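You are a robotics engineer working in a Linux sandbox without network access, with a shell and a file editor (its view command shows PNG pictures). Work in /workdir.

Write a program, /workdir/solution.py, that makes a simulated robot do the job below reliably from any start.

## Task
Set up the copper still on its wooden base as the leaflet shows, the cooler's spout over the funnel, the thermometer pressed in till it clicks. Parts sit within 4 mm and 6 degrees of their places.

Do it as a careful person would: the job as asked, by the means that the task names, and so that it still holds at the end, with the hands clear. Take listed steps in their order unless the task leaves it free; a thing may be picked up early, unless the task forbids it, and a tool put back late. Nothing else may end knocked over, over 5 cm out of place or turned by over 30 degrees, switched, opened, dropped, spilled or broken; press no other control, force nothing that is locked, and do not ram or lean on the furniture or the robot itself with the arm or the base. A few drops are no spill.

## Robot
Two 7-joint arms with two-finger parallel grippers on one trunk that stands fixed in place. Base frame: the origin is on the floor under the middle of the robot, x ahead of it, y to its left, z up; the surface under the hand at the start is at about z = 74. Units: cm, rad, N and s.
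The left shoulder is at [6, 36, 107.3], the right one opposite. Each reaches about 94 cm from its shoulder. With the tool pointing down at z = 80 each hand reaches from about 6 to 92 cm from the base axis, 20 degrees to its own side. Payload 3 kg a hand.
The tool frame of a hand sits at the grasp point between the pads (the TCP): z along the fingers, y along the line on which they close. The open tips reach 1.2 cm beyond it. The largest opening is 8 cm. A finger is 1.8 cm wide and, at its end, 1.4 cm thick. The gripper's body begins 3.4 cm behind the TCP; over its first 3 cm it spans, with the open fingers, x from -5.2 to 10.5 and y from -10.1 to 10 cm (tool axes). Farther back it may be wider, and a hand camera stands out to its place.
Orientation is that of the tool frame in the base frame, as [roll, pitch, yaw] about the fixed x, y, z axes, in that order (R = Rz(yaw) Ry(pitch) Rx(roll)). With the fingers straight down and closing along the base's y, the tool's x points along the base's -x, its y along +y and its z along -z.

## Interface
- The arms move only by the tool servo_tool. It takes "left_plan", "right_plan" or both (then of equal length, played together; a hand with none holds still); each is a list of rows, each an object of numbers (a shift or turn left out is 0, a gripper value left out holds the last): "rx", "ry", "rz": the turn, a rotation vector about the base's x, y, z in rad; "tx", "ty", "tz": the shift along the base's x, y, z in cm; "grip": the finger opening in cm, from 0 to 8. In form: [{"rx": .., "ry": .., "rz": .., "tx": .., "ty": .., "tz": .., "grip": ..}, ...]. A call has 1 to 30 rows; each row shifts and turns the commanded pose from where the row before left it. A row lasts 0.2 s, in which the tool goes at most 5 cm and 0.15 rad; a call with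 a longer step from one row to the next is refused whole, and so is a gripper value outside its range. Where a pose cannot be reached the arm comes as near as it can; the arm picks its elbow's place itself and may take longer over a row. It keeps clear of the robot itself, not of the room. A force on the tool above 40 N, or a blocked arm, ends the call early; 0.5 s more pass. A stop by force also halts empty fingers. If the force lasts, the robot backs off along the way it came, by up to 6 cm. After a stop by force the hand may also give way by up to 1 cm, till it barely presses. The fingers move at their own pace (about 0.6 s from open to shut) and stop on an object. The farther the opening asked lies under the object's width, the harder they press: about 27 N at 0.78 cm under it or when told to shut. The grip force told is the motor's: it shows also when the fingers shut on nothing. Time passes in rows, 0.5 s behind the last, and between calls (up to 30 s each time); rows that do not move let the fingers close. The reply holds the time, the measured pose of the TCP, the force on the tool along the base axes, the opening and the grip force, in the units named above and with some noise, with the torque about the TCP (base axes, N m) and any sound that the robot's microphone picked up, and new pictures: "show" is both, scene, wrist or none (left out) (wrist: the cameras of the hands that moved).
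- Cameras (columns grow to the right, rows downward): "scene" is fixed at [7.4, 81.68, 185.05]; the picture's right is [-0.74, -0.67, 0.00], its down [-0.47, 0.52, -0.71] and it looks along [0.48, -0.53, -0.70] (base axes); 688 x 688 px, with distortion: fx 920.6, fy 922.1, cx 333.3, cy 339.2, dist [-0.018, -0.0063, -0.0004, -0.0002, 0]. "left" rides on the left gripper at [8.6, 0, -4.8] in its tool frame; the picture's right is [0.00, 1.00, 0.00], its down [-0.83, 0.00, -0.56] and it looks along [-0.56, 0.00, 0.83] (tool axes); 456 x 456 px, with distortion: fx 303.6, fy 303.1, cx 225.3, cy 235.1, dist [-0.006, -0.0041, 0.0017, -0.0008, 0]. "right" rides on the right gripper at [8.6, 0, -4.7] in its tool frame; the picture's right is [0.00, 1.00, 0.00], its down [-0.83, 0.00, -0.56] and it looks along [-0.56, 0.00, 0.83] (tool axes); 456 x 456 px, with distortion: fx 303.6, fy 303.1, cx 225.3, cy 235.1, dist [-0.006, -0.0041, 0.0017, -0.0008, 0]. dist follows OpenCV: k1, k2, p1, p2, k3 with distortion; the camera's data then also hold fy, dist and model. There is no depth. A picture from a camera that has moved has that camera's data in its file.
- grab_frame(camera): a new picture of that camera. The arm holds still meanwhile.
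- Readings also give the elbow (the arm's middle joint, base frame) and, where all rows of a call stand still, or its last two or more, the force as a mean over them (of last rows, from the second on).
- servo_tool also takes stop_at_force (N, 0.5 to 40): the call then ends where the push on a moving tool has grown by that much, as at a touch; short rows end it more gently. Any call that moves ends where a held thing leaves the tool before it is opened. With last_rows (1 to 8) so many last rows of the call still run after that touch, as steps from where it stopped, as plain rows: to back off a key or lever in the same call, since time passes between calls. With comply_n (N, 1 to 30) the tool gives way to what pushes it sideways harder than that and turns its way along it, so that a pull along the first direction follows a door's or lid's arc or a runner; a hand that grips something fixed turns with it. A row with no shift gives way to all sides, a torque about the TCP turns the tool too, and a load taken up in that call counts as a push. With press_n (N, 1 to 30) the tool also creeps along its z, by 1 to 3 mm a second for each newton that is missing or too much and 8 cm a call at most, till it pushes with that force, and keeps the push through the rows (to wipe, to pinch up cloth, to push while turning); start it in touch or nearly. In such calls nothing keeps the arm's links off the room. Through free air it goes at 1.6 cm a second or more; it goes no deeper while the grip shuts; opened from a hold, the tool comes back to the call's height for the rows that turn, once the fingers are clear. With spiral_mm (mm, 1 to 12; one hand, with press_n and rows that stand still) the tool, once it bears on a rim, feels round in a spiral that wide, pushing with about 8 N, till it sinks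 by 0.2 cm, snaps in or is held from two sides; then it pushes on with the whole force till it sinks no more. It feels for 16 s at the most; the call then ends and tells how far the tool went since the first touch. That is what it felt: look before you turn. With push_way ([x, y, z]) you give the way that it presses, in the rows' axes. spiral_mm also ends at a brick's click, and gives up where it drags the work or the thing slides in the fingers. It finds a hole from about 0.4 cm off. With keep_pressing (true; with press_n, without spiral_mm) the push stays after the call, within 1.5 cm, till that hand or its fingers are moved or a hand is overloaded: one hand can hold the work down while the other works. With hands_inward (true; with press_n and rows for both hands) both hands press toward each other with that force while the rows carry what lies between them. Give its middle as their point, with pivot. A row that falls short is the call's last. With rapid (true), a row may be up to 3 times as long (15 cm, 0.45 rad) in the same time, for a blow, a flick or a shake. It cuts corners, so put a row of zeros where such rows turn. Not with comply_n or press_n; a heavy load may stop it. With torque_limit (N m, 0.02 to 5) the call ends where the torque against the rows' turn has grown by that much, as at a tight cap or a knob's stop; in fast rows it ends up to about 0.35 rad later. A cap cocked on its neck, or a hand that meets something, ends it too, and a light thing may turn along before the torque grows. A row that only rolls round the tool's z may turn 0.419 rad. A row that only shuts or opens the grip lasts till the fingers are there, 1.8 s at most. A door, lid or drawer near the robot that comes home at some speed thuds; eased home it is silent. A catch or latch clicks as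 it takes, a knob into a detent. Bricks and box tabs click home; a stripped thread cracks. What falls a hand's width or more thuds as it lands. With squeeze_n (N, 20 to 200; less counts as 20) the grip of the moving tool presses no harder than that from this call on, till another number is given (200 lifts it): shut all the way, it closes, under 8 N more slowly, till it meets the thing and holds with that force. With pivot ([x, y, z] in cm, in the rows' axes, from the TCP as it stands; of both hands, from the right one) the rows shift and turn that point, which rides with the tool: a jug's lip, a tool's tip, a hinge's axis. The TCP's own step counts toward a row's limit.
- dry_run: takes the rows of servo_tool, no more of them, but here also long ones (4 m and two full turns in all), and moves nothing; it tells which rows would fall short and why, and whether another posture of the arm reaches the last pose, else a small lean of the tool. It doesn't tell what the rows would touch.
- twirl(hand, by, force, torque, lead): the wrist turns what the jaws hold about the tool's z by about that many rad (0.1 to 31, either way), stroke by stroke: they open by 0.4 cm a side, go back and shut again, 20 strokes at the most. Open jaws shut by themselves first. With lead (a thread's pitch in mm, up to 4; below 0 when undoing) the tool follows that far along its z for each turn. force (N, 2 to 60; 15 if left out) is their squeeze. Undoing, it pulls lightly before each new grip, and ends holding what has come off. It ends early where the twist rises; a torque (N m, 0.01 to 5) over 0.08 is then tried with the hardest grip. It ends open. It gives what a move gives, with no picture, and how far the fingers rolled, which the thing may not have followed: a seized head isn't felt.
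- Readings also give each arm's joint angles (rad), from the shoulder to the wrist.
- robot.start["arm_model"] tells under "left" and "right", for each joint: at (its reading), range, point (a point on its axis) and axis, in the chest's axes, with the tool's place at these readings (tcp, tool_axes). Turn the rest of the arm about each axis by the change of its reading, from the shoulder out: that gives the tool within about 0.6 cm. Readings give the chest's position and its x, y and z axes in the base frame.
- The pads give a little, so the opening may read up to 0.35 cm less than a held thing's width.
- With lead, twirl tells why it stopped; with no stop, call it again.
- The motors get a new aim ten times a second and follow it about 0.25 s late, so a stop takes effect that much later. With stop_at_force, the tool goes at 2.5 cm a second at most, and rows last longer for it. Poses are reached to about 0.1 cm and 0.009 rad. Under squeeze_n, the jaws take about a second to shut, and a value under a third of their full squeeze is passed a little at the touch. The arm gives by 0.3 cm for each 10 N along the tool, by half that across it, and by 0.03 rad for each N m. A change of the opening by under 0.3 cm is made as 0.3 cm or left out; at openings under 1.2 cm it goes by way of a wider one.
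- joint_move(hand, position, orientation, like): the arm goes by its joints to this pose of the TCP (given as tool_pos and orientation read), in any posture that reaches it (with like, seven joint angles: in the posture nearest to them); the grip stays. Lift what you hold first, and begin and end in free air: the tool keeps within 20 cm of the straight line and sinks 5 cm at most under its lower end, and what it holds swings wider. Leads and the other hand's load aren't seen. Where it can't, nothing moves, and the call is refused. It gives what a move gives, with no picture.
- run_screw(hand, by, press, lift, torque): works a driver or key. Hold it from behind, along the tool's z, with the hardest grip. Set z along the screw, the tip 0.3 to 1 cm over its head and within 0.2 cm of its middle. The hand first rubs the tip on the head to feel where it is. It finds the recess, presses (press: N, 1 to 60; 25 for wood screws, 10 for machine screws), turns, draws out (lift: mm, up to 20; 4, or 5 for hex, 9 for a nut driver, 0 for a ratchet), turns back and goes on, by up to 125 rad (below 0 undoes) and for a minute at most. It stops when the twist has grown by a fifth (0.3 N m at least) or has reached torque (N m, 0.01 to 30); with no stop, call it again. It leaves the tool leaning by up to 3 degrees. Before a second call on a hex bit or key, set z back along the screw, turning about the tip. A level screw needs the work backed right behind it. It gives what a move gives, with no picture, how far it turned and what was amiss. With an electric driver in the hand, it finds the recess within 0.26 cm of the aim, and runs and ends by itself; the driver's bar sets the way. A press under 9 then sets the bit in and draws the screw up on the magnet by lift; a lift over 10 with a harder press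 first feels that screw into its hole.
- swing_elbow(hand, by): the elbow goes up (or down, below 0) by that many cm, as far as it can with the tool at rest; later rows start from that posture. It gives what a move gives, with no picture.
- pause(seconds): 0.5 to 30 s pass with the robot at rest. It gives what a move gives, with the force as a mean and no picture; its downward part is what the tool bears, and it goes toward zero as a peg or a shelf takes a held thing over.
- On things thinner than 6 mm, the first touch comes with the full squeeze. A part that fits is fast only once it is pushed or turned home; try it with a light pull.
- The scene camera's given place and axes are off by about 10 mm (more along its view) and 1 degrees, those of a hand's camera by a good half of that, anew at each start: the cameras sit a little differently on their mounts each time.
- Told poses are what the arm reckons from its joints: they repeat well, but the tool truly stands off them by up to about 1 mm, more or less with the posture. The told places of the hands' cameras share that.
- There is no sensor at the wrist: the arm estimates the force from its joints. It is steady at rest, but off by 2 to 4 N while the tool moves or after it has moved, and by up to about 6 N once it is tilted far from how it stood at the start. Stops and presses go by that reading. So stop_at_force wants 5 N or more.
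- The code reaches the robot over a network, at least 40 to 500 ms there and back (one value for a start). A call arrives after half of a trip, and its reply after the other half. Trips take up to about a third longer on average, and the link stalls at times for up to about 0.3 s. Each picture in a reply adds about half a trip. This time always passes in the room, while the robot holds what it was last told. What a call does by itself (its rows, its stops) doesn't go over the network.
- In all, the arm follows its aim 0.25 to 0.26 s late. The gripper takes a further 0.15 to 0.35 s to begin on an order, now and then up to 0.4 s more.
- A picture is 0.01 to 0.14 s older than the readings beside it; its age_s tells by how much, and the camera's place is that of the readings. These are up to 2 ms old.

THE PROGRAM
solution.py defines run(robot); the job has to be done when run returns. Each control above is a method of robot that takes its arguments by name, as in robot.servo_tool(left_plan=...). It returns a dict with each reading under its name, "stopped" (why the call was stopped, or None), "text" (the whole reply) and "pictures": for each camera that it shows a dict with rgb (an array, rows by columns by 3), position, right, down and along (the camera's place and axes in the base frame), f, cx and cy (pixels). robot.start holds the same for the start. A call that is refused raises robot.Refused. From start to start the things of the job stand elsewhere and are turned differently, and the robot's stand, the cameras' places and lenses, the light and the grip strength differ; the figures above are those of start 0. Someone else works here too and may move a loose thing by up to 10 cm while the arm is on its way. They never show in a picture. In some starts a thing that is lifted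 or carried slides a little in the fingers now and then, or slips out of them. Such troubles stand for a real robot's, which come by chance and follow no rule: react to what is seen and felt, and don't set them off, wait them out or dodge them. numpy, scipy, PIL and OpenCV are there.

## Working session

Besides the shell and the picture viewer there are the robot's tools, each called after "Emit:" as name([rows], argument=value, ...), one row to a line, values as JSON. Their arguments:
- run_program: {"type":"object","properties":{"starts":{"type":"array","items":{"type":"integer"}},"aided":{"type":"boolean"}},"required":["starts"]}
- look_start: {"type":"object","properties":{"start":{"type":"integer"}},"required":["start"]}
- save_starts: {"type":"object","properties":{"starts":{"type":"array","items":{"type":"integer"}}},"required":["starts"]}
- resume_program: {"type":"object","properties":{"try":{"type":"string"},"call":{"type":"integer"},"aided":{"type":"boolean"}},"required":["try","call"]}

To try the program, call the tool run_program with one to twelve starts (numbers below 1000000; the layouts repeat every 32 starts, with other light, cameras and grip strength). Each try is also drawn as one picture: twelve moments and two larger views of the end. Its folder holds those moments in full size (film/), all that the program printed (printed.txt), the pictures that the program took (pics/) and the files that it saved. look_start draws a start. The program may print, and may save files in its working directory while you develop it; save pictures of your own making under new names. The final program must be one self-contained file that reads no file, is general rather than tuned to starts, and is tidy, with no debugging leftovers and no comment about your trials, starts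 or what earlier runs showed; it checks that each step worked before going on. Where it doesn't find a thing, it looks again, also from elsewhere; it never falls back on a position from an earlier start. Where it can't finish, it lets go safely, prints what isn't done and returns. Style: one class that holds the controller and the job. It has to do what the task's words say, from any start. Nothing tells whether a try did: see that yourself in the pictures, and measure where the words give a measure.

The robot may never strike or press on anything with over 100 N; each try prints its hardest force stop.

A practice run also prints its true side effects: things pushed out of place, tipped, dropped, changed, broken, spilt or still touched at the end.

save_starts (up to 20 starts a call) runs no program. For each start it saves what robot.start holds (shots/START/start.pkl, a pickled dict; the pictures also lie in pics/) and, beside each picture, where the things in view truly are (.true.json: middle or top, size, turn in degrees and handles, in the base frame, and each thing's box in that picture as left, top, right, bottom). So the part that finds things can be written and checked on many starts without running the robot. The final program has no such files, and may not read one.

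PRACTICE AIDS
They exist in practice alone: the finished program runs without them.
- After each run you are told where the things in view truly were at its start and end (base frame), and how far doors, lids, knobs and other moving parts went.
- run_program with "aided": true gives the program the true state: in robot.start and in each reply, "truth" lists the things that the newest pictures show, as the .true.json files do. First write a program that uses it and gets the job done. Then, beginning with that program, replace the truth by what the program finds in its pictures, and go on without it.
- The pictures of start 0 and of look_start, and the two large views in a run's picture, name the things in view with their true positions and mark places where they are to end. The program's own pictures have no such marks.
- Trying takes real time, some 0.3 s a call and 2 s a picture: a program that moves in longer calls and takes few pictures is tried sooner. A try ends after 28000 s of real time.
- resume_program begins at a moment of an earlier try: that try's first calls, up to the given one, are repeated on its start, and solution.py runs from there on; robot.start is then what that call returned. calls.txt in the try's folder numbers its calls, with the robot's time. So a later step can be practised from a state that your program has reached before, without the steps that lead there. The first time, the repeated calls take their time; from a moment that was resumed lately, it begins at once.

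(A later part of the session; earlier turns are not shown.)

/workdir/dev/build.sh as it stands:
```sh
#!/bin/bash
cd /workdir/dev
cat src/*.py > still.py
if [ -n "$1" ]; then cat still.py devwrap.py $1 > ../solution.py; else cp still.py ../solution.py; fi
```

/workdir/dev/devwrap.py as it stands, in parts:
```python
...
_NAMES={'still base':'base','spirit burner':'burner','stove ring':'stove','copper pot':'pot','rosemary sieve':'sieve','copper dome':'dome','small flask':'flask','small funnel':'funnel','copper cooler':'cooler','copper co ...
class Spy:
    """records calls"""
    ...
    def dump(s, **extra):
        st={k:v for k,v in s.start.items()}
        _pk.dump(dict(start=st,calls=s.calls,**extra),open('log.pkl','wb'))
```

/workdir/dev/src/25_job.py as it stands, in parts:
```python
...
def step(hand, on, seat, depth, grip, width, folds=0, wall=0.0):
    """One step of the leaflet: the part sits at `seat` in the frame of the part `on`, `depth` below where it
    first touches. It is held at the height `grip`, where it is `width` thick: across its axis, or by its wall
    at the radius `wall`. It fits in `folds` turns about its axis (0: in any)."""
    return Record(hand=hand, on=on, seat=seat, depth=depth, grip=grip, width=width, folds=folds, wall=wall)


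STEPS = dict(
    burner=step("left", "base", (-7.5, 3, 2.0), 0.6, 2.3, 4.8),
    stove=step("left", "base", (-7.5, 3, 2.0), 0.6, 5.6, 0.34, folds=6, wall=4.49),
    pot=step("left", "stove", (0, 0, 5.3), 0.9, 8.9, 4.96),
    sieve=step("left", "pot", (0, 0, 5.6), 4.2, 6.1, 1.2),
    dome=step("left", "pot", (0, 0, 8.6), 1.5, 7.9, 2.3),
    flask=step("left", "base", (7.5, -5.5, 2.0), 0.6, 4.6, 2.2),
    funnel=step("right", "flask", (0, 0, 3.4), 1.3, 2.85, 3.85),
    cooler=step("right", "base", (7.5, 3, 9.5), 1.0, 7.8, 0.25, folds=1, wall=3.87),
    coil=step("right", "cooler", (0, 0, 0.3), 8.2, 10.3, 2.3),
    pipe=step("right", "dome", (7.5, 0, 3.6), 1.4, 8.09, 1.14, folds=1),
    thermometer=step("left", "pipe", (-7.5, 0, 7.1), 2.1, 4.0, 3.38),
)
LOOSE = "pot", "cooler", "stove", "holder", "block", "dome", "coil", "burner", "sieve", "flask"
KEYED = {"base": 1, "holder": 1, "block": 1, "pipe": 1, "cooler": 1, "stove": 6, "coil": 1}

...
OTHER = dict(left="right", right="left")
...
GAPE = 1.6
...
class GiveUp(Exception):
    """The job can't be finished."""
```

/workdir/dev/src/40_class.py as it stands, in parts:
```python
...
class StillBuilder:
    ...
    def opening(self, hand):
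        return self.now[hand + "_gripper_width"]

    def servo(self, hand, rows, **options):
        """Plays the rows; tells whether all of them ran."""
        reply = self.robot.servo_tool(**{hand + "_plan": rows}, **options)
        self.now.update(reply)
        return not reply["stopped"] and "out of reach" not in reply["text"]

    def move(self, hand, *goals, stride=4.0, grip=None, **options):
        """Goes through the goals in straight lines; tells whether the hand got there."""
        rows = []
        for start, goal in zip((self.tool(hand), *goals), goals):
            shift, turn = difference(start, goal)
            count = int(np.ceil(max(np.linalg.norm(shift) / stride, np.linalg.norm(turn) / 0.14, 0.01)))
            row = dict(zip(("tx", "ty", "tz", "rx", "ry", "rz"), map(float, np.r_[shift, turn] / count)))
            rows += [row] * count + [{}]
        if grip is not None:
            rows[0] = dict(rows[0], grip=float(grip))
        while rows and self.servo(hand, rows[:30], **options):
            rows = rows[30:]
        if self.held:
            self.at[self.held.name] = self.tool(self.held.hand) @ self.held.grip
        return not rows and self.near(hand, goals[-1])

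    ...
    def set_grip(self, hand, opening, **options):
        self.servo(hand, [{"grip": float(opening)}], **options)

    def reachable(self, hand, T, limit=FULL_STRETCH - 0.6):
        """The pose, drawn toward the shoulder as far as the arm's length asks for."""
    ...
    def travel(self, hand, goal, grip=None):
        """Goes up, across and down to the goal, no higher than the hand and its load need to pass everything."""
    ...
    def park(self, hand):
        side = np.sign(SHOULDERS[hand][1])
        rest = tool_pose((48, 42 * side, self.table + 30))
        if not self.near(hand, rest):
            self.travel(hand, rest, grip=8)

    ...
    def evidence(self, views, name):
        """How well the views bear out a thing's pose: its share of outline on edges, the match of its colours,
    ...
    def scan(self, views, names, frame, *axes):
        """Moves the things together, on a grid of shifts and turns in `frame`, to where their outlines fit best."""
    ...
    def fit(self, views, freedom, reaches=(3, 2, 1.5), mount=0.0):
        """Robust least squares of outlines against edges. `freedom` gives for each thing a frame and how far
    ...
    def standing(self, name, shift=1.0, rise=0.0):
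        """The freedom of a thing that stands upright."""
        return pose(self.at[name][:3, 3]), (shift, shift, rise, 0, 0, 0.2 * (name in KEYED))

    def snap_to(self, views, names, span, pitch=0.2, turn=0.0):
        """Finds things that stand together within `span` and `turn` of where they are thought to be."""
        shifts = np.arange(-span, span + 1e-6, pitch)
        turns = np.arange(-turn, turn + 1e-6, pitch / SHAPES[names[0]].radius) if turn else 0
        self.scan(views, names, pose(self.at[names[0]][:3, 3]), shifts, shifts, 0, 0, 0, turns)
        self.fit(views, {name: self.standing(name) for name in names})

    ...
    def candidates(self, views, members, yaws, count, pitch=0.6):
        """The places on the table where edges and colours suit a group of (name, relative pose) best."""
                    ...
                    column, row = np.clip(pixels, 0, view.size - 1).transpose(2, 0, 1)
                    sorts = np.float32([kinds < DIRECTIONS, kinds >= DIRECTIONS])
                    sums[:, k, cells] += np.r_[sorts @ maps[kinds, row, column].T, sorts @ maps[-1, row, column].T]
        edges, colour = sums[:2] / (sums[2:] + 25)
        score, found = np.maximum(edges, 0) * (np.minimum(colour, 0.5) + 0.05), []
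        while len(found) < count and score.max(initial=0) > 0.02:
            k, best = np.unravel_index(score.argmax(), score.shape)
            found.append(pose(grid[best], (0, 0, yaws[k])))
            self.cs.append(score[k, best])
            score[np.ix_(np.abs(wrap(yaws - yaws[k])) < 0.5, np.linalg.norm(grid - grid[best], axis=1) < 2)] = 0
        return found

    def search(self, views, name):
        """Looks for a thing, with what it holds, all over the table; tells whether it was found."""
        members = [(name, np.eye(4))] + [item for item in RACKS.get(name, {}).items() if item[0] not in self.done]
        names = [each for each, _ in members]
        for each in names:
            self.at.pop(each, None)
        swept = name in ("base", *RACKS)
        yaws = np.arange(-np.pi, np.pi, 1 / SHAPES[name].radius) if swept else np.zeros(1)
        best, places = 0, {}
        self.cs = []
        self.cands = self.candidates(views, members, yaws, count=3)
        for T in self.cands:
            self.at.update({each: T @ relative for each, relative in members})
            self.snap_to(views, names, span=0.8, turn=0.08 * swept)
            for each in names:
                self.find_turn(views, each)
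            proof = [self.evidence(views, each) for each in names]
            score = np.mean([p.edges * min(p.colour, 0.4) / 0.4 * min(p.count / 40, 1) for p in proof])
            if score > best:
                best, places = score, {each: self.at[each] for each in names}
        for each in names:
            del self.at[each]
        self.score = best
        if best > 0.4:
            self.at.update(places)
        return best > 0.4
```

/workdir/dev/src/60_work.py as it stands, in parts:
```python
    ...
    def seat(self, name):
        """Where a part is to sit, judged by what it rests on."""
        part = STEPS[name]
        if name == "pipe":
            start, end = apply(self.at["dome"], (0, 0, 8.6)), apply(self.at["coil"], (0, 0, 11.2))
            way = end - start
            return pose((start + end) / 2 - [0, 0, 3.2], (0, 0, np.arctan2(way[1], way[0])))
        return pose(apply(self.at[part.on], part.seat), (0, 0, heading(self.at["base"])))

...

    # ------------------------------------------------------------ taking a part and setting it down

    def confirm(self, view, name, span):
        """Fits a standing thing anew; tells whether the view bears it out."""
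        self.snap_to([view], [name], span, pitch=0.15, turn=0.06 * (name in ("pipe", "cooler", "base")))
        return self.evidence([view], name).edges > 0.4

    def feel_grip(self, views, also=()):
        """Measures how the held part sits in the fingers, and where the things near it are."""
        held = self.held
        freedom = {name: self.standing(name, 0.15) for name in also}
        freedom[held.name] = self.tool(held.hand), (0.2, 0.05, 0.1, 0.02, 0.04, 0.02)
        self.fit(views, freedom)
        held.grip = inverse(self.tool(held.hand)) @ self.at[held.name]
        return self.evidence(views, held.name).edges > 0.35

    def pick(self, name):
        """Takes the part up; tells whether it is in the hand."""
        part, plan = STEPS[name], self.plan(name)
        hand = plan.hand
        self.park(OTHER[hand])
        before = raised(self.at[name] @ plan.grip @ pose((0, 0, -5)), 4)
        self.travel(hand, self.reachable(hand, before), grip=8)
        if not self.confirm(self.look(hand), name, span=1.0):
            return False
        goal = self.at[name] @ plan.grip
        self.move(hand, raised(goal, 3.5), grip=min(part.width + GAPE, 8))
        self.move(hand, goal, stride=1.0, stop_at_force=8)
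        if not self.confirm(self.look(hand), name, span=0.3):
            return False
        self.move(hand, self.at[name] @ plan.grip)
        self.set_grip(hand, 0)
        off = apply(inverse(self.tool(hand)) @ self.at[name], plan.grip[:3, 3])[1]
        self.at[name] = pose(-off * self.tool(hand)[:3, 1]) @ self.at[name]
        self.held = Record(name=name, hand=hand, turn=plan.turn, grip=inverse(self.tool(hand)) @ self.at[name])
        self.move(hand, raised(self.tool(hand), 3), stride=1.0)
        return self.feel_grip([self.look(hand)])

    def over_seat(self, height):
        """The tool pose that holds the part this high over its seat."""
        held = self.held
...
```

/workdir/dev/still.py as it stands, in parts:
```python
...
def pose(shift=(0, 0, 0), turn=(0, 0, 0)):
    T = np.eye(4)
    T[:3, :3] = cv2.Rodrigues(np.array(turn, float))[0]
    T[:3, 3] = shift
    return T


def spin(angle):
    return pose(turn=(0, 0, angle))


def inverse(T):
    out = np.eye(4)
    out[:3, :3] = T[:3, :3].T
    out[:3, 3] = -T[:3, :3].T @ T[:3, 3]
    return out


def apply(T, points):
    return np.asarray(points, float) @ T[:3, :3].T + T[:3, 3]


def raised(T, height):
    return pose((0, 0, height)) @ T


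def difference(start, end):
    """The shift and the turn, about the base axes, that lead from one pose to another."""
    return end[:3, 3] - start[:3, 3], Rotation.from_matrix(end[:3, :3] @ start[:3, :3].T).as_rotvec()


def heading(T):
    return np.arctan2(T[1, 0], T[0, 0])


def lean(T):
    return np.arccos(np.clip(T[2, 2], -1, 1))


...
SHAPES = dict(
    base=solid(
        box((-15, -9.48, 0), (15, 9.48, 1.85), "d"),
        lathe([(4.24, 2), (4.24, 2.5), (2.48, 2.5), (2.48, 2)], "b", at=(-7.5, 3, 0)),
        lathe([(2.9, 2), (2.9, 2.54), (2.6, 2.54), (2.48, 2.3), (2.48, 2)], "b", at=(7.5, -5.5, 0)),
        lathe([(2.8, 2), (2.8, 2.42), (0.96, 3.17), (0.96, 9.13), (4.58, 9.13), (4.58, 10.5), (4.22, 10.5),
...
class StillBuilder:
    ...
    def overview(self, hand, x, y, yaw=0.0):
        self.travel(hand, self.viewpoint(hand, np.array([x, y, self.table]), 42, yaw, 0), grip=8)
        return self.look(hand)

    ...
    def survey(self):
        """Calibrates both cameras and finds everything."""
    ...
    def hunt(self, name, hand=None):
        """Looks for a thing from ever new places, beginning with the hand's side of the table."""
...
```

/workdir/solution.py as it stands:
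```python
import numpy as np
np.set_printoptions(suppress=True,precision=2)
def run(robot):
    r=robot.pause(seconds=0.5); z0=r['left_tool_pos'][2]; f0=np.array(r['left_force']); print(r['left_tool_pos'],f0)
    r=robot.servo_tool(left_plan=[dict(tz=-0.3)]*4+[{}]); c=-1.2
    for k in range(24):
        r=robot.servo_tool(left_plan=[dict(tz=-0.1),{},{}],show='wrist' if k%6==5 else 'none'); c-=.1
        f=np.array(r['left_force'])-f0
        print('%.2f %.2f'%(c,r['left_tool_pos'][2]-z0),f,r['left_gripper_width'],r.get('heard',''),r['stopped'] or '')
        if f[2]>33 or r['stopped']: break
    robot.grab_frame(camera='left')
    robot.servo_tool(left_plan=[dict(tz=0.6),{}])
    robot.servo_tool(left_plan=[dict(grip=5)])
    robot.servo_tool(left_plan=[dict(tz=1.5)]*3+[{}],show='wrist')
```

```bash
cd /workdir/dev && python3 - <<'EOF'
s=open('src/60_work.py').read()
a=s.index('    # ------------------------------------------------------------ taking a part')
s=s[:a]+'''    # ------------------------------------------------------------ taking a part and setting it down

    def confirm(self, view, name, span):
        """Fits a standing thing anew; tells whether the view bears it out."""
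        self.snap_to([view], [name], span, pitch=0.15, turn=0.06 * (name in ("pipe", "cooler", "base")))
        return self.evidence([view], name).edges > 0.45

    def holding(self):
        return abs(self.opening(self.held.hand) - STEPS[self.held.name].width) < 0.25

    def feel_grip(self, also=()):
        """Measures how the held part sits in the fingers, and where the things near it are."""
        held = self.held
        view = self.look(held.hand)
        frame = view.tool @ pose(apply(held.grip, held.spot))
        self.scan([view], [held.name], frame, np.arange(-0.6, 0.61, 0.15), 0, np.arange(-0.45, 1.3, 0.15),
                  0, np.arange(-0.2, 0.21, 0.025), 0)
        freedom = {name: self.standing(name, 0.15) for name in also}
        freedom[held.name] = frame, (0.2, 0.05, 0.1, 0.02, 0.04, 0.02)
        self.fit([view], freedom)
        held.grip = inverse(view.tool) @ self.at[held.name]
        return self.holding() and self.evidence([view], held.name).edges > 0.35

    def pick(self, name):
        """Takes the part up; tells whether it is in the hand."""
        part, plan = STEPS[name], self.plan(name)
        hand, thought = plan.hand, self.at[name]
        self.park(OTHER[hand])
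        self.travel(hand, self.reachable(hand, raised(thought @ plan.grip @ pose((0, 0, -5)), 4)), grip=8)
        if not self.confirm(self.look(hand), name, span=2.4):
            self.at[name] = thought
            return False
        if np.linalg.norm(self.at[name][:3, 3] - thought[:3, 3]) > 0.8:
            return False
        goal = self.at[name] @ plan.grip
        if not (self.move(hand, raised(goal, 3.5), grip=min(part.width + GAPE, 8))
                and self.move(hand, goal, stride=1.0, stop_at_force=8)
                and self.confirm(self.look(hand), name, span=0.3)):
            self.withdraw(hand)
            return False
        self.move(hand, self.at[name] @ plan.grip)
        self.set_grip(hand, 0)
        tool, spot = self.tool(hand), plan.grip[:3, 3]
        grip = inverse(tool) @ self.at[name]
        self.held = Record(name=name, hand=hand, turn=plan.turn, spot=spot,
                           grip=pose((0, -apply(grip, spot)[1], 0)) @ grip)
        if self.holding() and self.move(hand, raised(tool, 3), stride=1.0) and self.feel_grip():
            return True
        if self.holding():
            self.move(hand, tool, stride=0.3, stop_at_force=6)
        self.release()
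        return False

    def over_seat(self, height, offset=(0, 0)):
        """The tool pose that holds the part this high over its seat."""
        held = self.held
        return pose((*offset, height)) @ self.seat(held.name) @ spin(held.turn) @ inverse(held.grip)

    def height_over_seat(self, name):
        return self.at[name][2, 3] - self.seat(name)[2, 3]

    def put(self, name):
        """Lowers the held part into its seat and lets go; tells whether it felt seated."""
        part, hand = STEPS[name], self.held.hand
        self.travel(hand, self.over_seat(part.depth + 2))
        seated = False
        for offset in ((0, 0), (0, 0), (0.15, 0), (-0.15, 0), (0, 0.15), (0, -0.15)):
            for gap in (1.0, 0.5):
                if self.holding():
                    self.feel_grip(also=SUPPORTS[name])
                    self.move(hand, self.over_seat(part.depth + gap, offset))
            if not self.holding():
                break
            self.move(hand, self.over_seat(-0.4, offset), stride=0.2, stop_at_force=6)
            if name == "thermometer":
                seated = self.height_over_seat(name) < part.depth - 0.4 and self.press_home(hand)
            else:
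                seated = self.height_over_seat(name) < 0.3
            if seated:
                break
            self.move(hand, raised(self.tool(hand), part.depth + 1.2 - self.height_over_seat(name)), stride=1.0)
        self.release()
        return seated

    def press_home(self, hand):
        """Pushes straight down, a little more each time, till the catch is heard; then eases off."""
        before, start, clicked, pushed = self.now[hand + "_force"][2], self.tool(hand), False, 0.0
        while not clicked and pushed < 4.5 and self.now[hand + "_force"][2] - before < 28:
            ran = self.servo(hand, [{"tz": -0.12}] * 2 + [{}])
            clicked, pushed = any(sound in self.now["text"] for sound in ("snap", "click")), pushed + 0.24
            if not ran:
                break
        self.servo(hand, [{"tz": (pushed - start[2, 3] + self.tool(hand)[2, 3]) / 2}] * 2 + [{}])
        return clicked

    def release(self):
        hand, name = self.held.hand, self.held.name
        self.set_grip(hand, min(STEPS[name].width + GAPE, 8))
        self.held = None
        self.at[name] = pose(self.at[name][:3, 3], (0, 0, heading(self.at[name])))
        self.withdraw(hand)

    def withdraw(self, hand):
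        clear = raised(self.tool(hand), 3.5)
        self.move(hand, self.reachable(hand, clear), self.reachable(hand, clear @ pose((0, 0, -5))), stride=2.0)
        self.set_grip(hand, 8)

    def sits(self, name, hand):
        """Whether the picture shows the part on its seat."""
        view = self.look(hand)
        self.at[name] = pose(self.seat(name)[:3, 3], (0, 0, heading(self.at[name])))
        return self.confirm(view, name, span=0.15)

    # ------------------------------------------------------------ the job

    def refresh(self, name):
        """Looks over the part's surroundings, and finds again whatever has been moved there."""
        hand, (x, y) = STEPS[name].hand, self.at[name][:2, 3]
        self.park(OTHER[hand])
        view = self.overview(hand, np.clip(x, 68, 80), np.clip(y, -28, 34))
        for thing in LOOSE:
            if thing not in self.done:
                proof = self.evidence([view], thing)
                if proof.count > 40 and proof.edges < 0.35 and not self.search([view], thing):
                    self.hunt(thing, hand)

    def do_step(self, name):
        for _ in range(5):
            self.refresh(name)
            if self.pick(name):
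                hand = self.held.hand
                if self.put(name) and self.sits(name, hand):
                    self.done.append(name)
                    return
                self.hunt(name, hand)
        raise GiveUp(f"the {name} doesn't go into its place")

    def run(self):
        try:
            self.survey()
            for name in STEPS:
                self.do_step(name)
        except GiveUp as reason:
            print(f"Not finished: {reason}. Not in place:", ", ".join(n for n in STEPS if n not in self.done))
        for hand in OTHER:
            self.park(hand)
'''
s=s.replace("pose((start + end) / 2 - [0, 0, 3.2]","pose((start + end) / 2 - [0, 0, 3.2]")
s=s.replace('''        return pose(apply(self.at[part.on], part.seat), (0, 0, heading(self.at["base"])))''','''        return pose(apply(self.at[part.on], part.seat), (0, 0, heading(self.at["base"])))''')
open('src/60_work.py','w').write(s)
s=open('src/25_job.py').read()
a=s.index('STEPS = dict('); b=s.index('LOOSE =')
s=s[:a]+'''STEPS = dict(
    burner=step("left", "base", (-7.5, 3, 2.0), 0.6, 2.3, 4.72),
    stove=step("left", "base", (-7.5, 3, 2.0), 0.6, 5.6, 0.42, folds=6, wall=4.49),
    pot=step("left", "stove", (0, 0, 5.2), 1.0, 8.9, 4.9),
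    sieve=step("left", "pot", (0, 0, 5.7), 4.1, 6.1, 1.1),
    dome=step("left", "pot", (0, 0, 8.9), 1.2, 7.9, 2.28),
    flask=step("left", "base", (7.5, -5.5, 2.0), 0.6, 4.6, 2.13),
    funnel=step("right", "flask", (0, 0, 3.55), 1.15, 2.85, 3.72),
    cooler=step("right", "base", (7.5, 3, 9.5), 1.0, 7.8, 0.38, folds=1, wall=3.87),
    coil=step("right", "cooler", (0, 0, 0.4), 8.1, 10.3, 2.24),
    pipe=step("right", "dome", (7.5, 0, 3.6), 1.4, 8.09, 1.1, folds=1),
    thermometer=step("left", "pipe", (-7.5, 0, 7.1), 2.1, 4.0, 3.31),
)
SUPPORTS = {name: [part.on] + ["coil"] * (name == "pipe") for name, part in STEPS.items()}
'''+s[b:]
open('src/25_job.py','w').write(s)
s=open('src/40_class.py').read()
s=s.replace('''        self.now.update(reply)
        return not reply''','''        self.now.update(reply)
        if self.held:
            self.at[self.held.name] = self.tool(self.held.hand) @ self.held.grip
        return not reply''')
s=s.replace('''            rows = rows[30:]
        if self.held:
            self.at[self.held.name] = self.tool(self.held.hand) @ self.held.grip
''','''            rows = rows[30:]
''')
s=s.replace("            self.cs.append(score[k, best])\n","").replace("        self.cs = []\n        self.cands = self.candidates(views, members, yaws, count=3)\n        for T in self.cands:","        for T in self.candidates(views, members, yaws, count=3):")
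open('src/40_class.py','w').write(s)
EOF
cat > x_full.py <<'EOF'
def fmt(T): return '%s y%.1f l%.1f'%(T[:3,3]-[0,0,74],np.degrees(heading(T)),np.degrees(lean(T)))
import builtins
_log=open('dev.txt','w')
def say(*a): builtins.print(*a,file=_log,flush=True)
print=say
class Dev(StillBuilder):
    notes=[]; events=[]
    def err(s,name):
        for t in s.robot.truth or []:
            if _NAMES.get(t['name'])==name and name in s.at:
                c=apply(s.at[name],(0,-2.35*(name=='cooler'),t['size'][2]/2 if t['tilt']==0 else SHAPES[name].middle[2])); return 'TRUE d%s tilt%s'%(c-t['centre'],t['tilt'])
        return ''
    def look(s,hand):
        v=super().look(hand); v.call=len(s.robot.calls); s.note([v]); s.last=v; return v
    def note(s,views):
        for v in views: s.notes.append((v.call,dict(s.at),dict(s.mount),s.held and s.held.name))
    def plan(s,name):
        p=super().plan(name); print('==',name,p.hand,'cost %.1f'%p.cost,'call',len(s.robot.calls),'q',np.array(s.now[p.hand+'_joint angles'])[[0,2]]); return p
    def search(s,views,name):
        r=super().search(views,name); s.note(views); print('  search',name,len(views),'%.2f'%s.score,fmt(s.at[name]) if r else 'NOT FOUND',s.err(name))
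        if s.done or not r: s.events.append('search:%s:%s'%(name,r))
        return r
    def confirm(s,view,name,span):
        a=s.at[name]; r=super().confirm(view,name,span); e=s.evidence([view],name); s.note([view])
        print('  confirm',view.call,name,fmt(s.at[name]),'d',s.at[name][:3,3]-a[:3,3],'e%.2f c%.2f n%d'%(e.edges,e.colour,e.count),s.err(name),'' if r else 'NO')
        if not r: s.events.append('unconfirmed:'+name)
        return r
    def feel_grip(s,*a_,**k):
        n=s.held.name; a=dict(s.at); r=super().feel_grip(*a_,**k); e=s.evidence([s.last],n); s.note([s.last])
        print('  feel',s.last.call,'w%.2f'%s.opening(s.held.hand),'d',s.at[n][:3,3]-a[n][:3,3],np.degrees(difference(a[n],s.at[n])[1]),'e%.2f n%d'%(e.edges,e.count),*['%s %s e%.2f'%(m,s.at[m][:2,3]-a[m][:2,3],s.evidence([s.last],m).edges) for m in k.get('also',())],s.err(n),'' if r else 'NO')
        return r
    def move(s,hand,*g,**k):
        r=super().move(hand,*g,**k)
        if s.held and k.get('stop_at_force'):
            n=s.held.name; print('  contact',s.at[n][:3,3]-s.seat(n)[:3,3],'w%.2f'%s.opening(hand))
            if abs(s.height_over_seat(n))>.3 and n!='thermometer': s.events.append('jam:'+n)
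        return r
def run(robot):
    spy=Spy(robot); b=Dev(spy); t=_tm.process_time()
    try: b.run()
    finally:
        print('cpu',round(_tm.process_time()-t))
        for h in OTHER: print(h,b.mount[h][:3,3],np.degrees(difference(np.eye(4),b.mount[h])[1]))
        spy.dump(mount=b.mount,at=b.at,notes=b.notes)
        builtins.print('done',len(b.done),' '.join(b.events),[ (i+1,c[2]['heard']) for i,c in enumerate(spy.calls) if 'heard' in c[2]])
EOF
./build.sh x_full.py; python3 -c "import still"
```

```text
(no output)
```

Emit:
run_program(starts=[0,1,2,4,5,6], aided=true)

```text
start 0: the program crashed; ended at 386 s after 280 calls; force stops 0; side effects: none; picture: runs/011_start0/film.png
truly, at the start (base frame, cm): still base middle [78.9, 3.4, 79.2], turned -88.0 degrees; spirit burner middle [63.1, 26.4, 75.9], turned -73.0 degrees; stove ring middle [73.0, 30.5, 77.1], turned -84.0 degrees; copper pot middle [92.3, 30.7, 78.9], turned -114.0 degrees; rosemary sieve middle [58.2, 35.9, 77.4], turned -110.0 degrees; copper dome middle [74.4, 45.8, 78.3], turned -64.0 degrees; small flask middle [61.8, 17.6, 76.3], turned -87.0 degrees; small funnel middle [61.5, -6.9, 77.3], turned -56.0 degrees; copper cooler middle [81.6, -19.9, 78.2], turned -91.0 degrees; copper coil middle [81.9, -31.3, 79.6], turned -97.0 degrees; swan neck pipe middle [66.9, -29.5, 80.2], turned -87.0 degrees; thermometer middle [58.4, -2.5, 77.1], turned -56.0 degrees; pipe holder middle [66.9, -29.5, 77.3], turned -87.0 degrees; drilled block middle [59.9, -4.7, 75.5], turned -56.0 degrees
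truly, at the end (base frame, cm): still base middle [78.9, 3.4, 79.2], turned -88.0 degrees; spirit burner middle [81.7, 11.0, 77.9], turned -151.0 degrees; stove ring middle [81.8, 10.9, 79.1], turned -88.0 degrees; copper pot middle [81.9, 10.9, 86.1], turned -132.0 degrees; copper dome middle [81.9, 11.0, 94.4], turned -91.0 degrees; small flask middle [73.8, -4.2, 78.3], turned -88.0 degrees; small funnel middle [73.7, -4.2, 81.0], turned 2.0 degrees; copper cooler middle [79.8, -4.2, 87.7], turned -86.0 degrees; copper coil middle [82.2, -4.0, 89.5], turned -80.0 degrees; swan neck pipe middle [82.5, 1.1, 94.2], turned -80.0 degrees; thermometer middle [58.4, -2.5, 77.1], turned -56.0 degrees; drilled block middle [59.9, -4.7, 75.5], turned -56.0 degrees; pipe holder middle [66.9, -29.5, 77.3], turned -87.0 degrees
done 9 jam:funnel jam:pipe jam:pipe jam:pipe jam:pipe jam:pipe jam:pipe []
Traceback (most recent call last):
  File "solution.py", line 1105, in run
    try: b.run()
         ~~~~~^^
  File "solution.py", line 1038, in run
    self.do_step(name)
    ~~~~~~~~~~~~^^^^^^
  File "solution.py", line 1031, in do_step
    self.hunt(name, hand)
    ~~~~~~~~~^^^^^^^^^^^^
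  File "solution.py", line 839, in hunt
    if len(views) > 1 and self.search(views[-3:], name):
                          ~~~~~~~~~~~^^^^^^^^^^^^^^^^^^
  File "solution.py", line 1085, in search
    r=super().search(views,name); s.note(views); print('  search',name,len(views),'%.2f'%s.score,fmt(s.at[name]) if r else 'NOT FOUND',s.err(name))
  File "solution.py", line 756, in search
    del self.at[each]
        ~~~~~~~^^^^^^
KeyError: 'pipe'

start 1: the program ran to its end; ended at 437 s after 278 calls; force stops 0; side effects: none; picture: runs/011_start1/film.png
truly, at the start (base frame, cm): still base middle [79.2, 4.1, 79.2], turned -83.0 degrees; spirit burner middle [59.8, 28.4, 75.9], turned -93.0 degrees; stove ring middle [71.0, 28.2, 77.1], turned -92.0 degrees; copper pot middle [84.2, 28.1, 78.9], turned -97.0 degrees; rosemary sieve middle [58.8, 39.2, 77.4], turned -95.0 degrees; copper dome middle [82.5, 45.3, 78.3], turned -118.0 degrees; small flask middle [63.6, 11.7, 76.3], turned -100.0 degrees; small funnel middle [58.0, -0.8, 77.3], turned -93.0 degrees; copper cooler middle [84.1, -19.9, 78.2], turned -83.0 degrees; copper coil middle [77.3, -33.0, 79.6], turned -70.0 degrees; swan neck pipe middle [62.1, -23.8, 80.2], turned -107.0 degrees; thermometer middle [58.3, 4.6, 77.1], turned -93.0 degrees; pipe holder middle [62.1, -23.8, 77.3], turned -107.0 degrees; drilled block middle [58.1, 1.9, 75.5], turned -93.0 degrees
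truly, at the end (base frame, cm): still base middle [79.2, 4.1, 79.2], turned -83.0 degrees; spirit burner middle [81.3, 11.9, 77.9], turned -85.0 degrees; stove ring middle [81.4, 11.8, 79.1], turned -83.0 degrees; copper pot middle [81.3, 11.8, 86.1], turned -109.0 degrees; small flask middle [74.7, -4.1, 78.3], turned -73.0 degrees; copper cooler middle [80.7, -3.1, 87.7], turned -86.0 degrees; swan neck pipe middle [62.2, -23.8, 80.2], turned -107.0 degrees; thermometer middle [58.3, 4.6, 77.1], turned -93.0 degrees; pipe holder middle [62.1, -23.8, 77.3], turned -107.0 degrees
done 9 jam:pot jam:pot jam:pot []

start 2: the program ran to its end; ended at 293 s after 219 calls; force stops 0; side effects: none; picture: runs/011_start2/film.png
truly, at the start (base frame, cm): still base middle [73.1, 4.0, 79.2], turned -91.0 degrees; spirit burner middle [59.8, 26.7, 75.9], turned -84.0 degrees; stove ring middle [70.3, 25.8, 77.1], turned -90.0 degrees; copper pot middle [95.1, 27.9, 78.9], turned -119.0 degrees; rosemary sieve middle [67.6, 36.2, 77.4], turned -107.0 degrees; copper dome middle [78.3, 40.2, 78.3], turned -65.0 degrees; small flask middle [57.4, 10.5, 76.3], turned -95.0 degrees; small funnel middle [59.0, -4.5, 77.3], turned -90.0 degrees; copper cooler middle [80.4, -20.1, 78.2], turned -86.0 degrees; copper coil middle [82.1, -33.9, 79.6], turned -125.0 degrees; swan neck pipe middle [68.0, -25.9, 80.2], turned -86.0 degrees; thermometer middle [59.1, 0.9, 77.1], turned -90.0 degrees; drilled block middle [59.1, -1.8, 75.5], turned -90.0 degrees; pipe holder middle [68.0, -25.9, 77.3], turned -86.0 degrees
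truly, at the end (base frame, cm): still base middle [73.1, 4.0, 79.2], turned -91.0 degrees; spirit burner middle [76.2, 11.4, 77.9], turned -115.0 degrees; stove ring middle [76.3, 11.4, 79.1], turned -91.0 degrees; copper pot middle [76.4, 11.4, 86.1], turned -131.0 degrees; copper dome middle [76.4, 11.3, 94.4], turned -86.0 degrees; small flask middle [67.4, -3.3, 78.3], turned -37.0 degrees; small funnel middle [62.4, -6.4, 77.1], turned 22.0 degrees; copper cooler middle [80.4, -20.1, 78.2], turned -86.0 degrees; copper coil middle [82.1, -33.9, 79.6], turned -125.0 degrees; swan neck pipe middle [68.0, -25.9, 80.2], turned -86.0 degrees; thermometer middle [59.1, 0.9, 77.1], turned -90.0 degrees; pipe holder middle [68.0, -25.9, 77.3], turned -86.0 degrees
done 6 jam:flask jam:funnel jam:funnel jam:funnel jam:funnel jam:funnel jam:funnel search:funnel:True []

start 4: the program ran to its end; ended at 512 s after 335 calls; force stops 0; side effects: none; picture: runs/011_start4/film.png
truly, at the start (base frame, cm): still base middle [76.4, 4.4, 79.2], turned -104.0 degrees; spirit burner middle [59.9, 26.5, 75.9], turned -84.0 degrees; stove ring middle [72.7, 28.7, 77.1], turned -85.0 degrees; copper pot middle [88.8, 32.5, 78.9], turned -81.0 degrees; rosemary sieve middle [60.2, 37.8, 77.4], turned -75.0 degrees; copper dome middle [75.1, 42.6, 78.3], turned -71.0 degrees; small flask middle [58.4, 9.4, 76.3], turned -95.0 degrees; small funnel middle [57.6, -8.0, 77.3], turned -93.0 degrees; copper cooler middle [82.8, -18.7, 78.2], turned -85.0 degrees; copper coil middle [84.5, -32.0, 79.6], turned -64.0 degrees; swan neck pipe middle [67.3, -27.0, 80.2], turned -85.0 degrees; thermometer middle [57.9, -2.6, 77.1], turned -93.0 degrees; pipe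 holder middle [67.3, -27.0, 77.3], turned -85.0 degrees; drilled block middle [57.8, -5.3, 75.5], turned -93.0 degrees; leaflet middle [103.4, -23.7, 87.3], turned -96.0 degrees
truly, at the end (base frame, cm): still base middle [76.4, 4.4, 79.2], turned -104.0 degrees; copper pot middle [81.4, 10.8, 86.1], turned -95.0 degrees; copper dome middle [81.5, 10.9, 94.4], turned -96.0 degrees; copper cooler middle [75.2, -3.1, 87.7], turned -104.0 degrees; copper coil middle [77.6, -3.6, 89.5], turned -42.0 degrees; swan neck pipe middle [79.6, 3.6, 98.3], turned -105.0 degrees; thermometer middle [81.5, 10.9, 103.0], turned -85.0 degrees; pipe holder middle [67.3, -27.0, 77.3], turned -85.0 degrees
done 11 jam:pot jam:sieve jam:dome jam:dome jam:dome [(329, 'snap')]

start 5: the program ran to its end; ended at 279 s after 162 calls; force stops 0; side effects: none; picture: runs/011_start5/film.png
truly, at the start (base frame, cm): still base middle [78.2, 3.5, 79.2], turned -84.0 degrees; spirit burner middle [61.3, 25.9, 75.9], turned -116.0 degrees; stove ring middle [74.6, 27.0, 77.1], turned -70.0 degrees; copper pot middle [91.1, 31.4, 78.9], turned -61.0 degrees; rosemary sieve middle [62.7, 37.6, 77.4], turned -69.0 degrees; copper dome middle [73.7, 42.6, 78.3], turned -77.0 degrees; small flask middle [56.4, 14.6, 76.3], turned -95.0 degrees; small funnel middle [57.7, -1.1, 77.3], turned -102.0 degrees; copper cooler middle [85.2, -19.5, 78.2], turned -80.0 degrees; copper coil middle [74.8, -31.9, 79.6], turned -110.0 degrees; swan neck pipe middle [63.7, -25.7, 80.2], turned -89.0 degrees; thermometer middle [58.8, 4.2, 77.1], turned -102.0 degrees; pipe holder middle [63.7, -25.7, 77.3], turned -89.0 degrees; drilled block middle [58.2, 1.6, 75.5],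 turned -102.0 degrees
truly, at the end (base frame, cm): still base middle [78.2, 3.5, 79.2], turned -84.0 degrees; spirit burner middle [80.3, 11.2, 77.9], turned -149.0 degrees; stove ring middle [80.3, 11.3, 79.1], turned -83.0 degrees; copper pot middle [80.2, 11.4, 86.1], turned -72.0 degrees; rosemary sieve middle [62.7, 37.6, 77.4], turned -69.0 degrees; copper dome middle [73.7, 42.6, 78.3], turned -77.0 degrees; small flask middle [56.4, 14.6, 76.3], turned -95.0 degrees; small funnel middle [57.7, -1.1, 77.3], turned -102.0 degrees; copper cooler middle [85.2, -19.5, 78.2], turned -80.0 degrees; copper coil middle [74.8, -31.9, 79.6], turned -110.0 degrees; swan neck pipe middle [63.7, -25.7, 80.2], turned -89.0 degrees; thermometer middle [58.8, 4.2, 77.1], turned -102.0 degrees; pipe holder middle [63.7, -25.7, 77.3], turned -89.0 degrees
done 2 jam:burner search:stove:True jam:pot jam:pot jam:pot jam:pot jam:pot jam:pot search:pot:False search:pot:False search:pot:False search:pot:False search:pot:False search:pot:False search:pot:False search:pot:False []

start 6: the program crashed; ended at 437 s after 250 calls; force stops 0; side effects: none; picture: runs/011_start6/film.png
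truly, at the start (base frame, cm): still base middle [77.7, 6.0, 79.2], turned -89.0 degrees; spirit burner middle [56.9, 22.2, 75.9], turned -100.0 degrees; stove ring middle [71.6, 29.9, 77.1], turned -97.0 degrees; copper pot middle [88.2, 33.1, 78.9], turned -77.0 degrees; rosemary sieve middle [57.9, 34.5, 77.4], turned -104.0 degrees; copper dome middle [68.6, 45.6, 78.3], turned -73.0 degrees; small flask middle [57.4, 11.2, 76.3], turned -73.0 degrees; small funnel middle [58.0, -4.4, 77.3], turned -84.0 degrees; copper cooler middle [86.6, -16.2, 78.2], turned -82.0 degrees; copper coil middle [74.0, -25.4, 79.6], turned -99.0 degrees; swan neck pipe middle [59.0, -22.0, 80.2], turned -82.0 degrees; thermometer middle [57.4, 0.9, 77.1], turned -84.0 degrees; pipe holder middle [59.0, -22.0, 77.3], turned -82.0 degrees; drilled block middle [57.7, -1.7, 75.5], turned -84.0 degrees
truly, at the end (base frame, cm): still base middle [77.7, 6.0, 79.2], turned -89.0 degrees; spirit burner middle [80.6, 13.5, 77.9], turned -99.0 degrees; stove ring middle [80.5, 13.4, 79.1], turned -89.0 degrees; copper pot middle [80.6, 13.3, 86.1], turned -97.0 degrees; copper dome middle [80.6, 13.4, 94.4], turned -101.0 degrees; small flask middle [72.2, -1.6, 78.3], turned -43.0 degrees; small funnel middle [72.2, -1.5, 81.0], turned -106.0 degrees; copper cooler middle [78.3, -1.5, 87.7], turned -90.0 degrees; copper coil middle [80.8, -1.5, 89.5], turned -85.0 degrees; swan neck pipe middle [77.7, -0.9, 85.2], turned 100.0 degrees; thermometer middle [57.4, 0.9, 77.1], turned -84.0 degrees; pipe holder middle [59.0, -22.0, 77.3], turned -82.0 degrees; drilled block middle [57.7, -1.7, 75.5], turned -84.0 degrees
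done 9 jam:dome jam:pipe unconfirmed:pipe []
Traceback (most recent call last):
  File "solution.py", line 1105, in run
    try: b.run()
         ~~~~~^^
  File "solution.py", line 1038, in run
    self.do_step(name)
    ~~~~~~~~~~~~^^^^^^
  File "solution.py", line 1031, in do_step
    self.hunt(name, hand)
    ~~~~~~~~~^^^^^^^^^^^^
  File "solution.py", line 839, in hunt
    if len(views) > 1 and self.search(views[-3:], name):
                          ~~~~~~~~~~~^^^^^^^^^^^^^^^^^^
  File "solution.py", line 1085, in search
    r=super().search(views,name); s.note(views); print('  search',name,len(views),'%.2f'%s.score,fmt(s.at[name]) if r else 'NOT FOUND',s.err(name))
  File "solution.py", line 756, in search
    del self.at[each]
        ~~~~~~~^^^^^^
KeyError: 'pipe'
```

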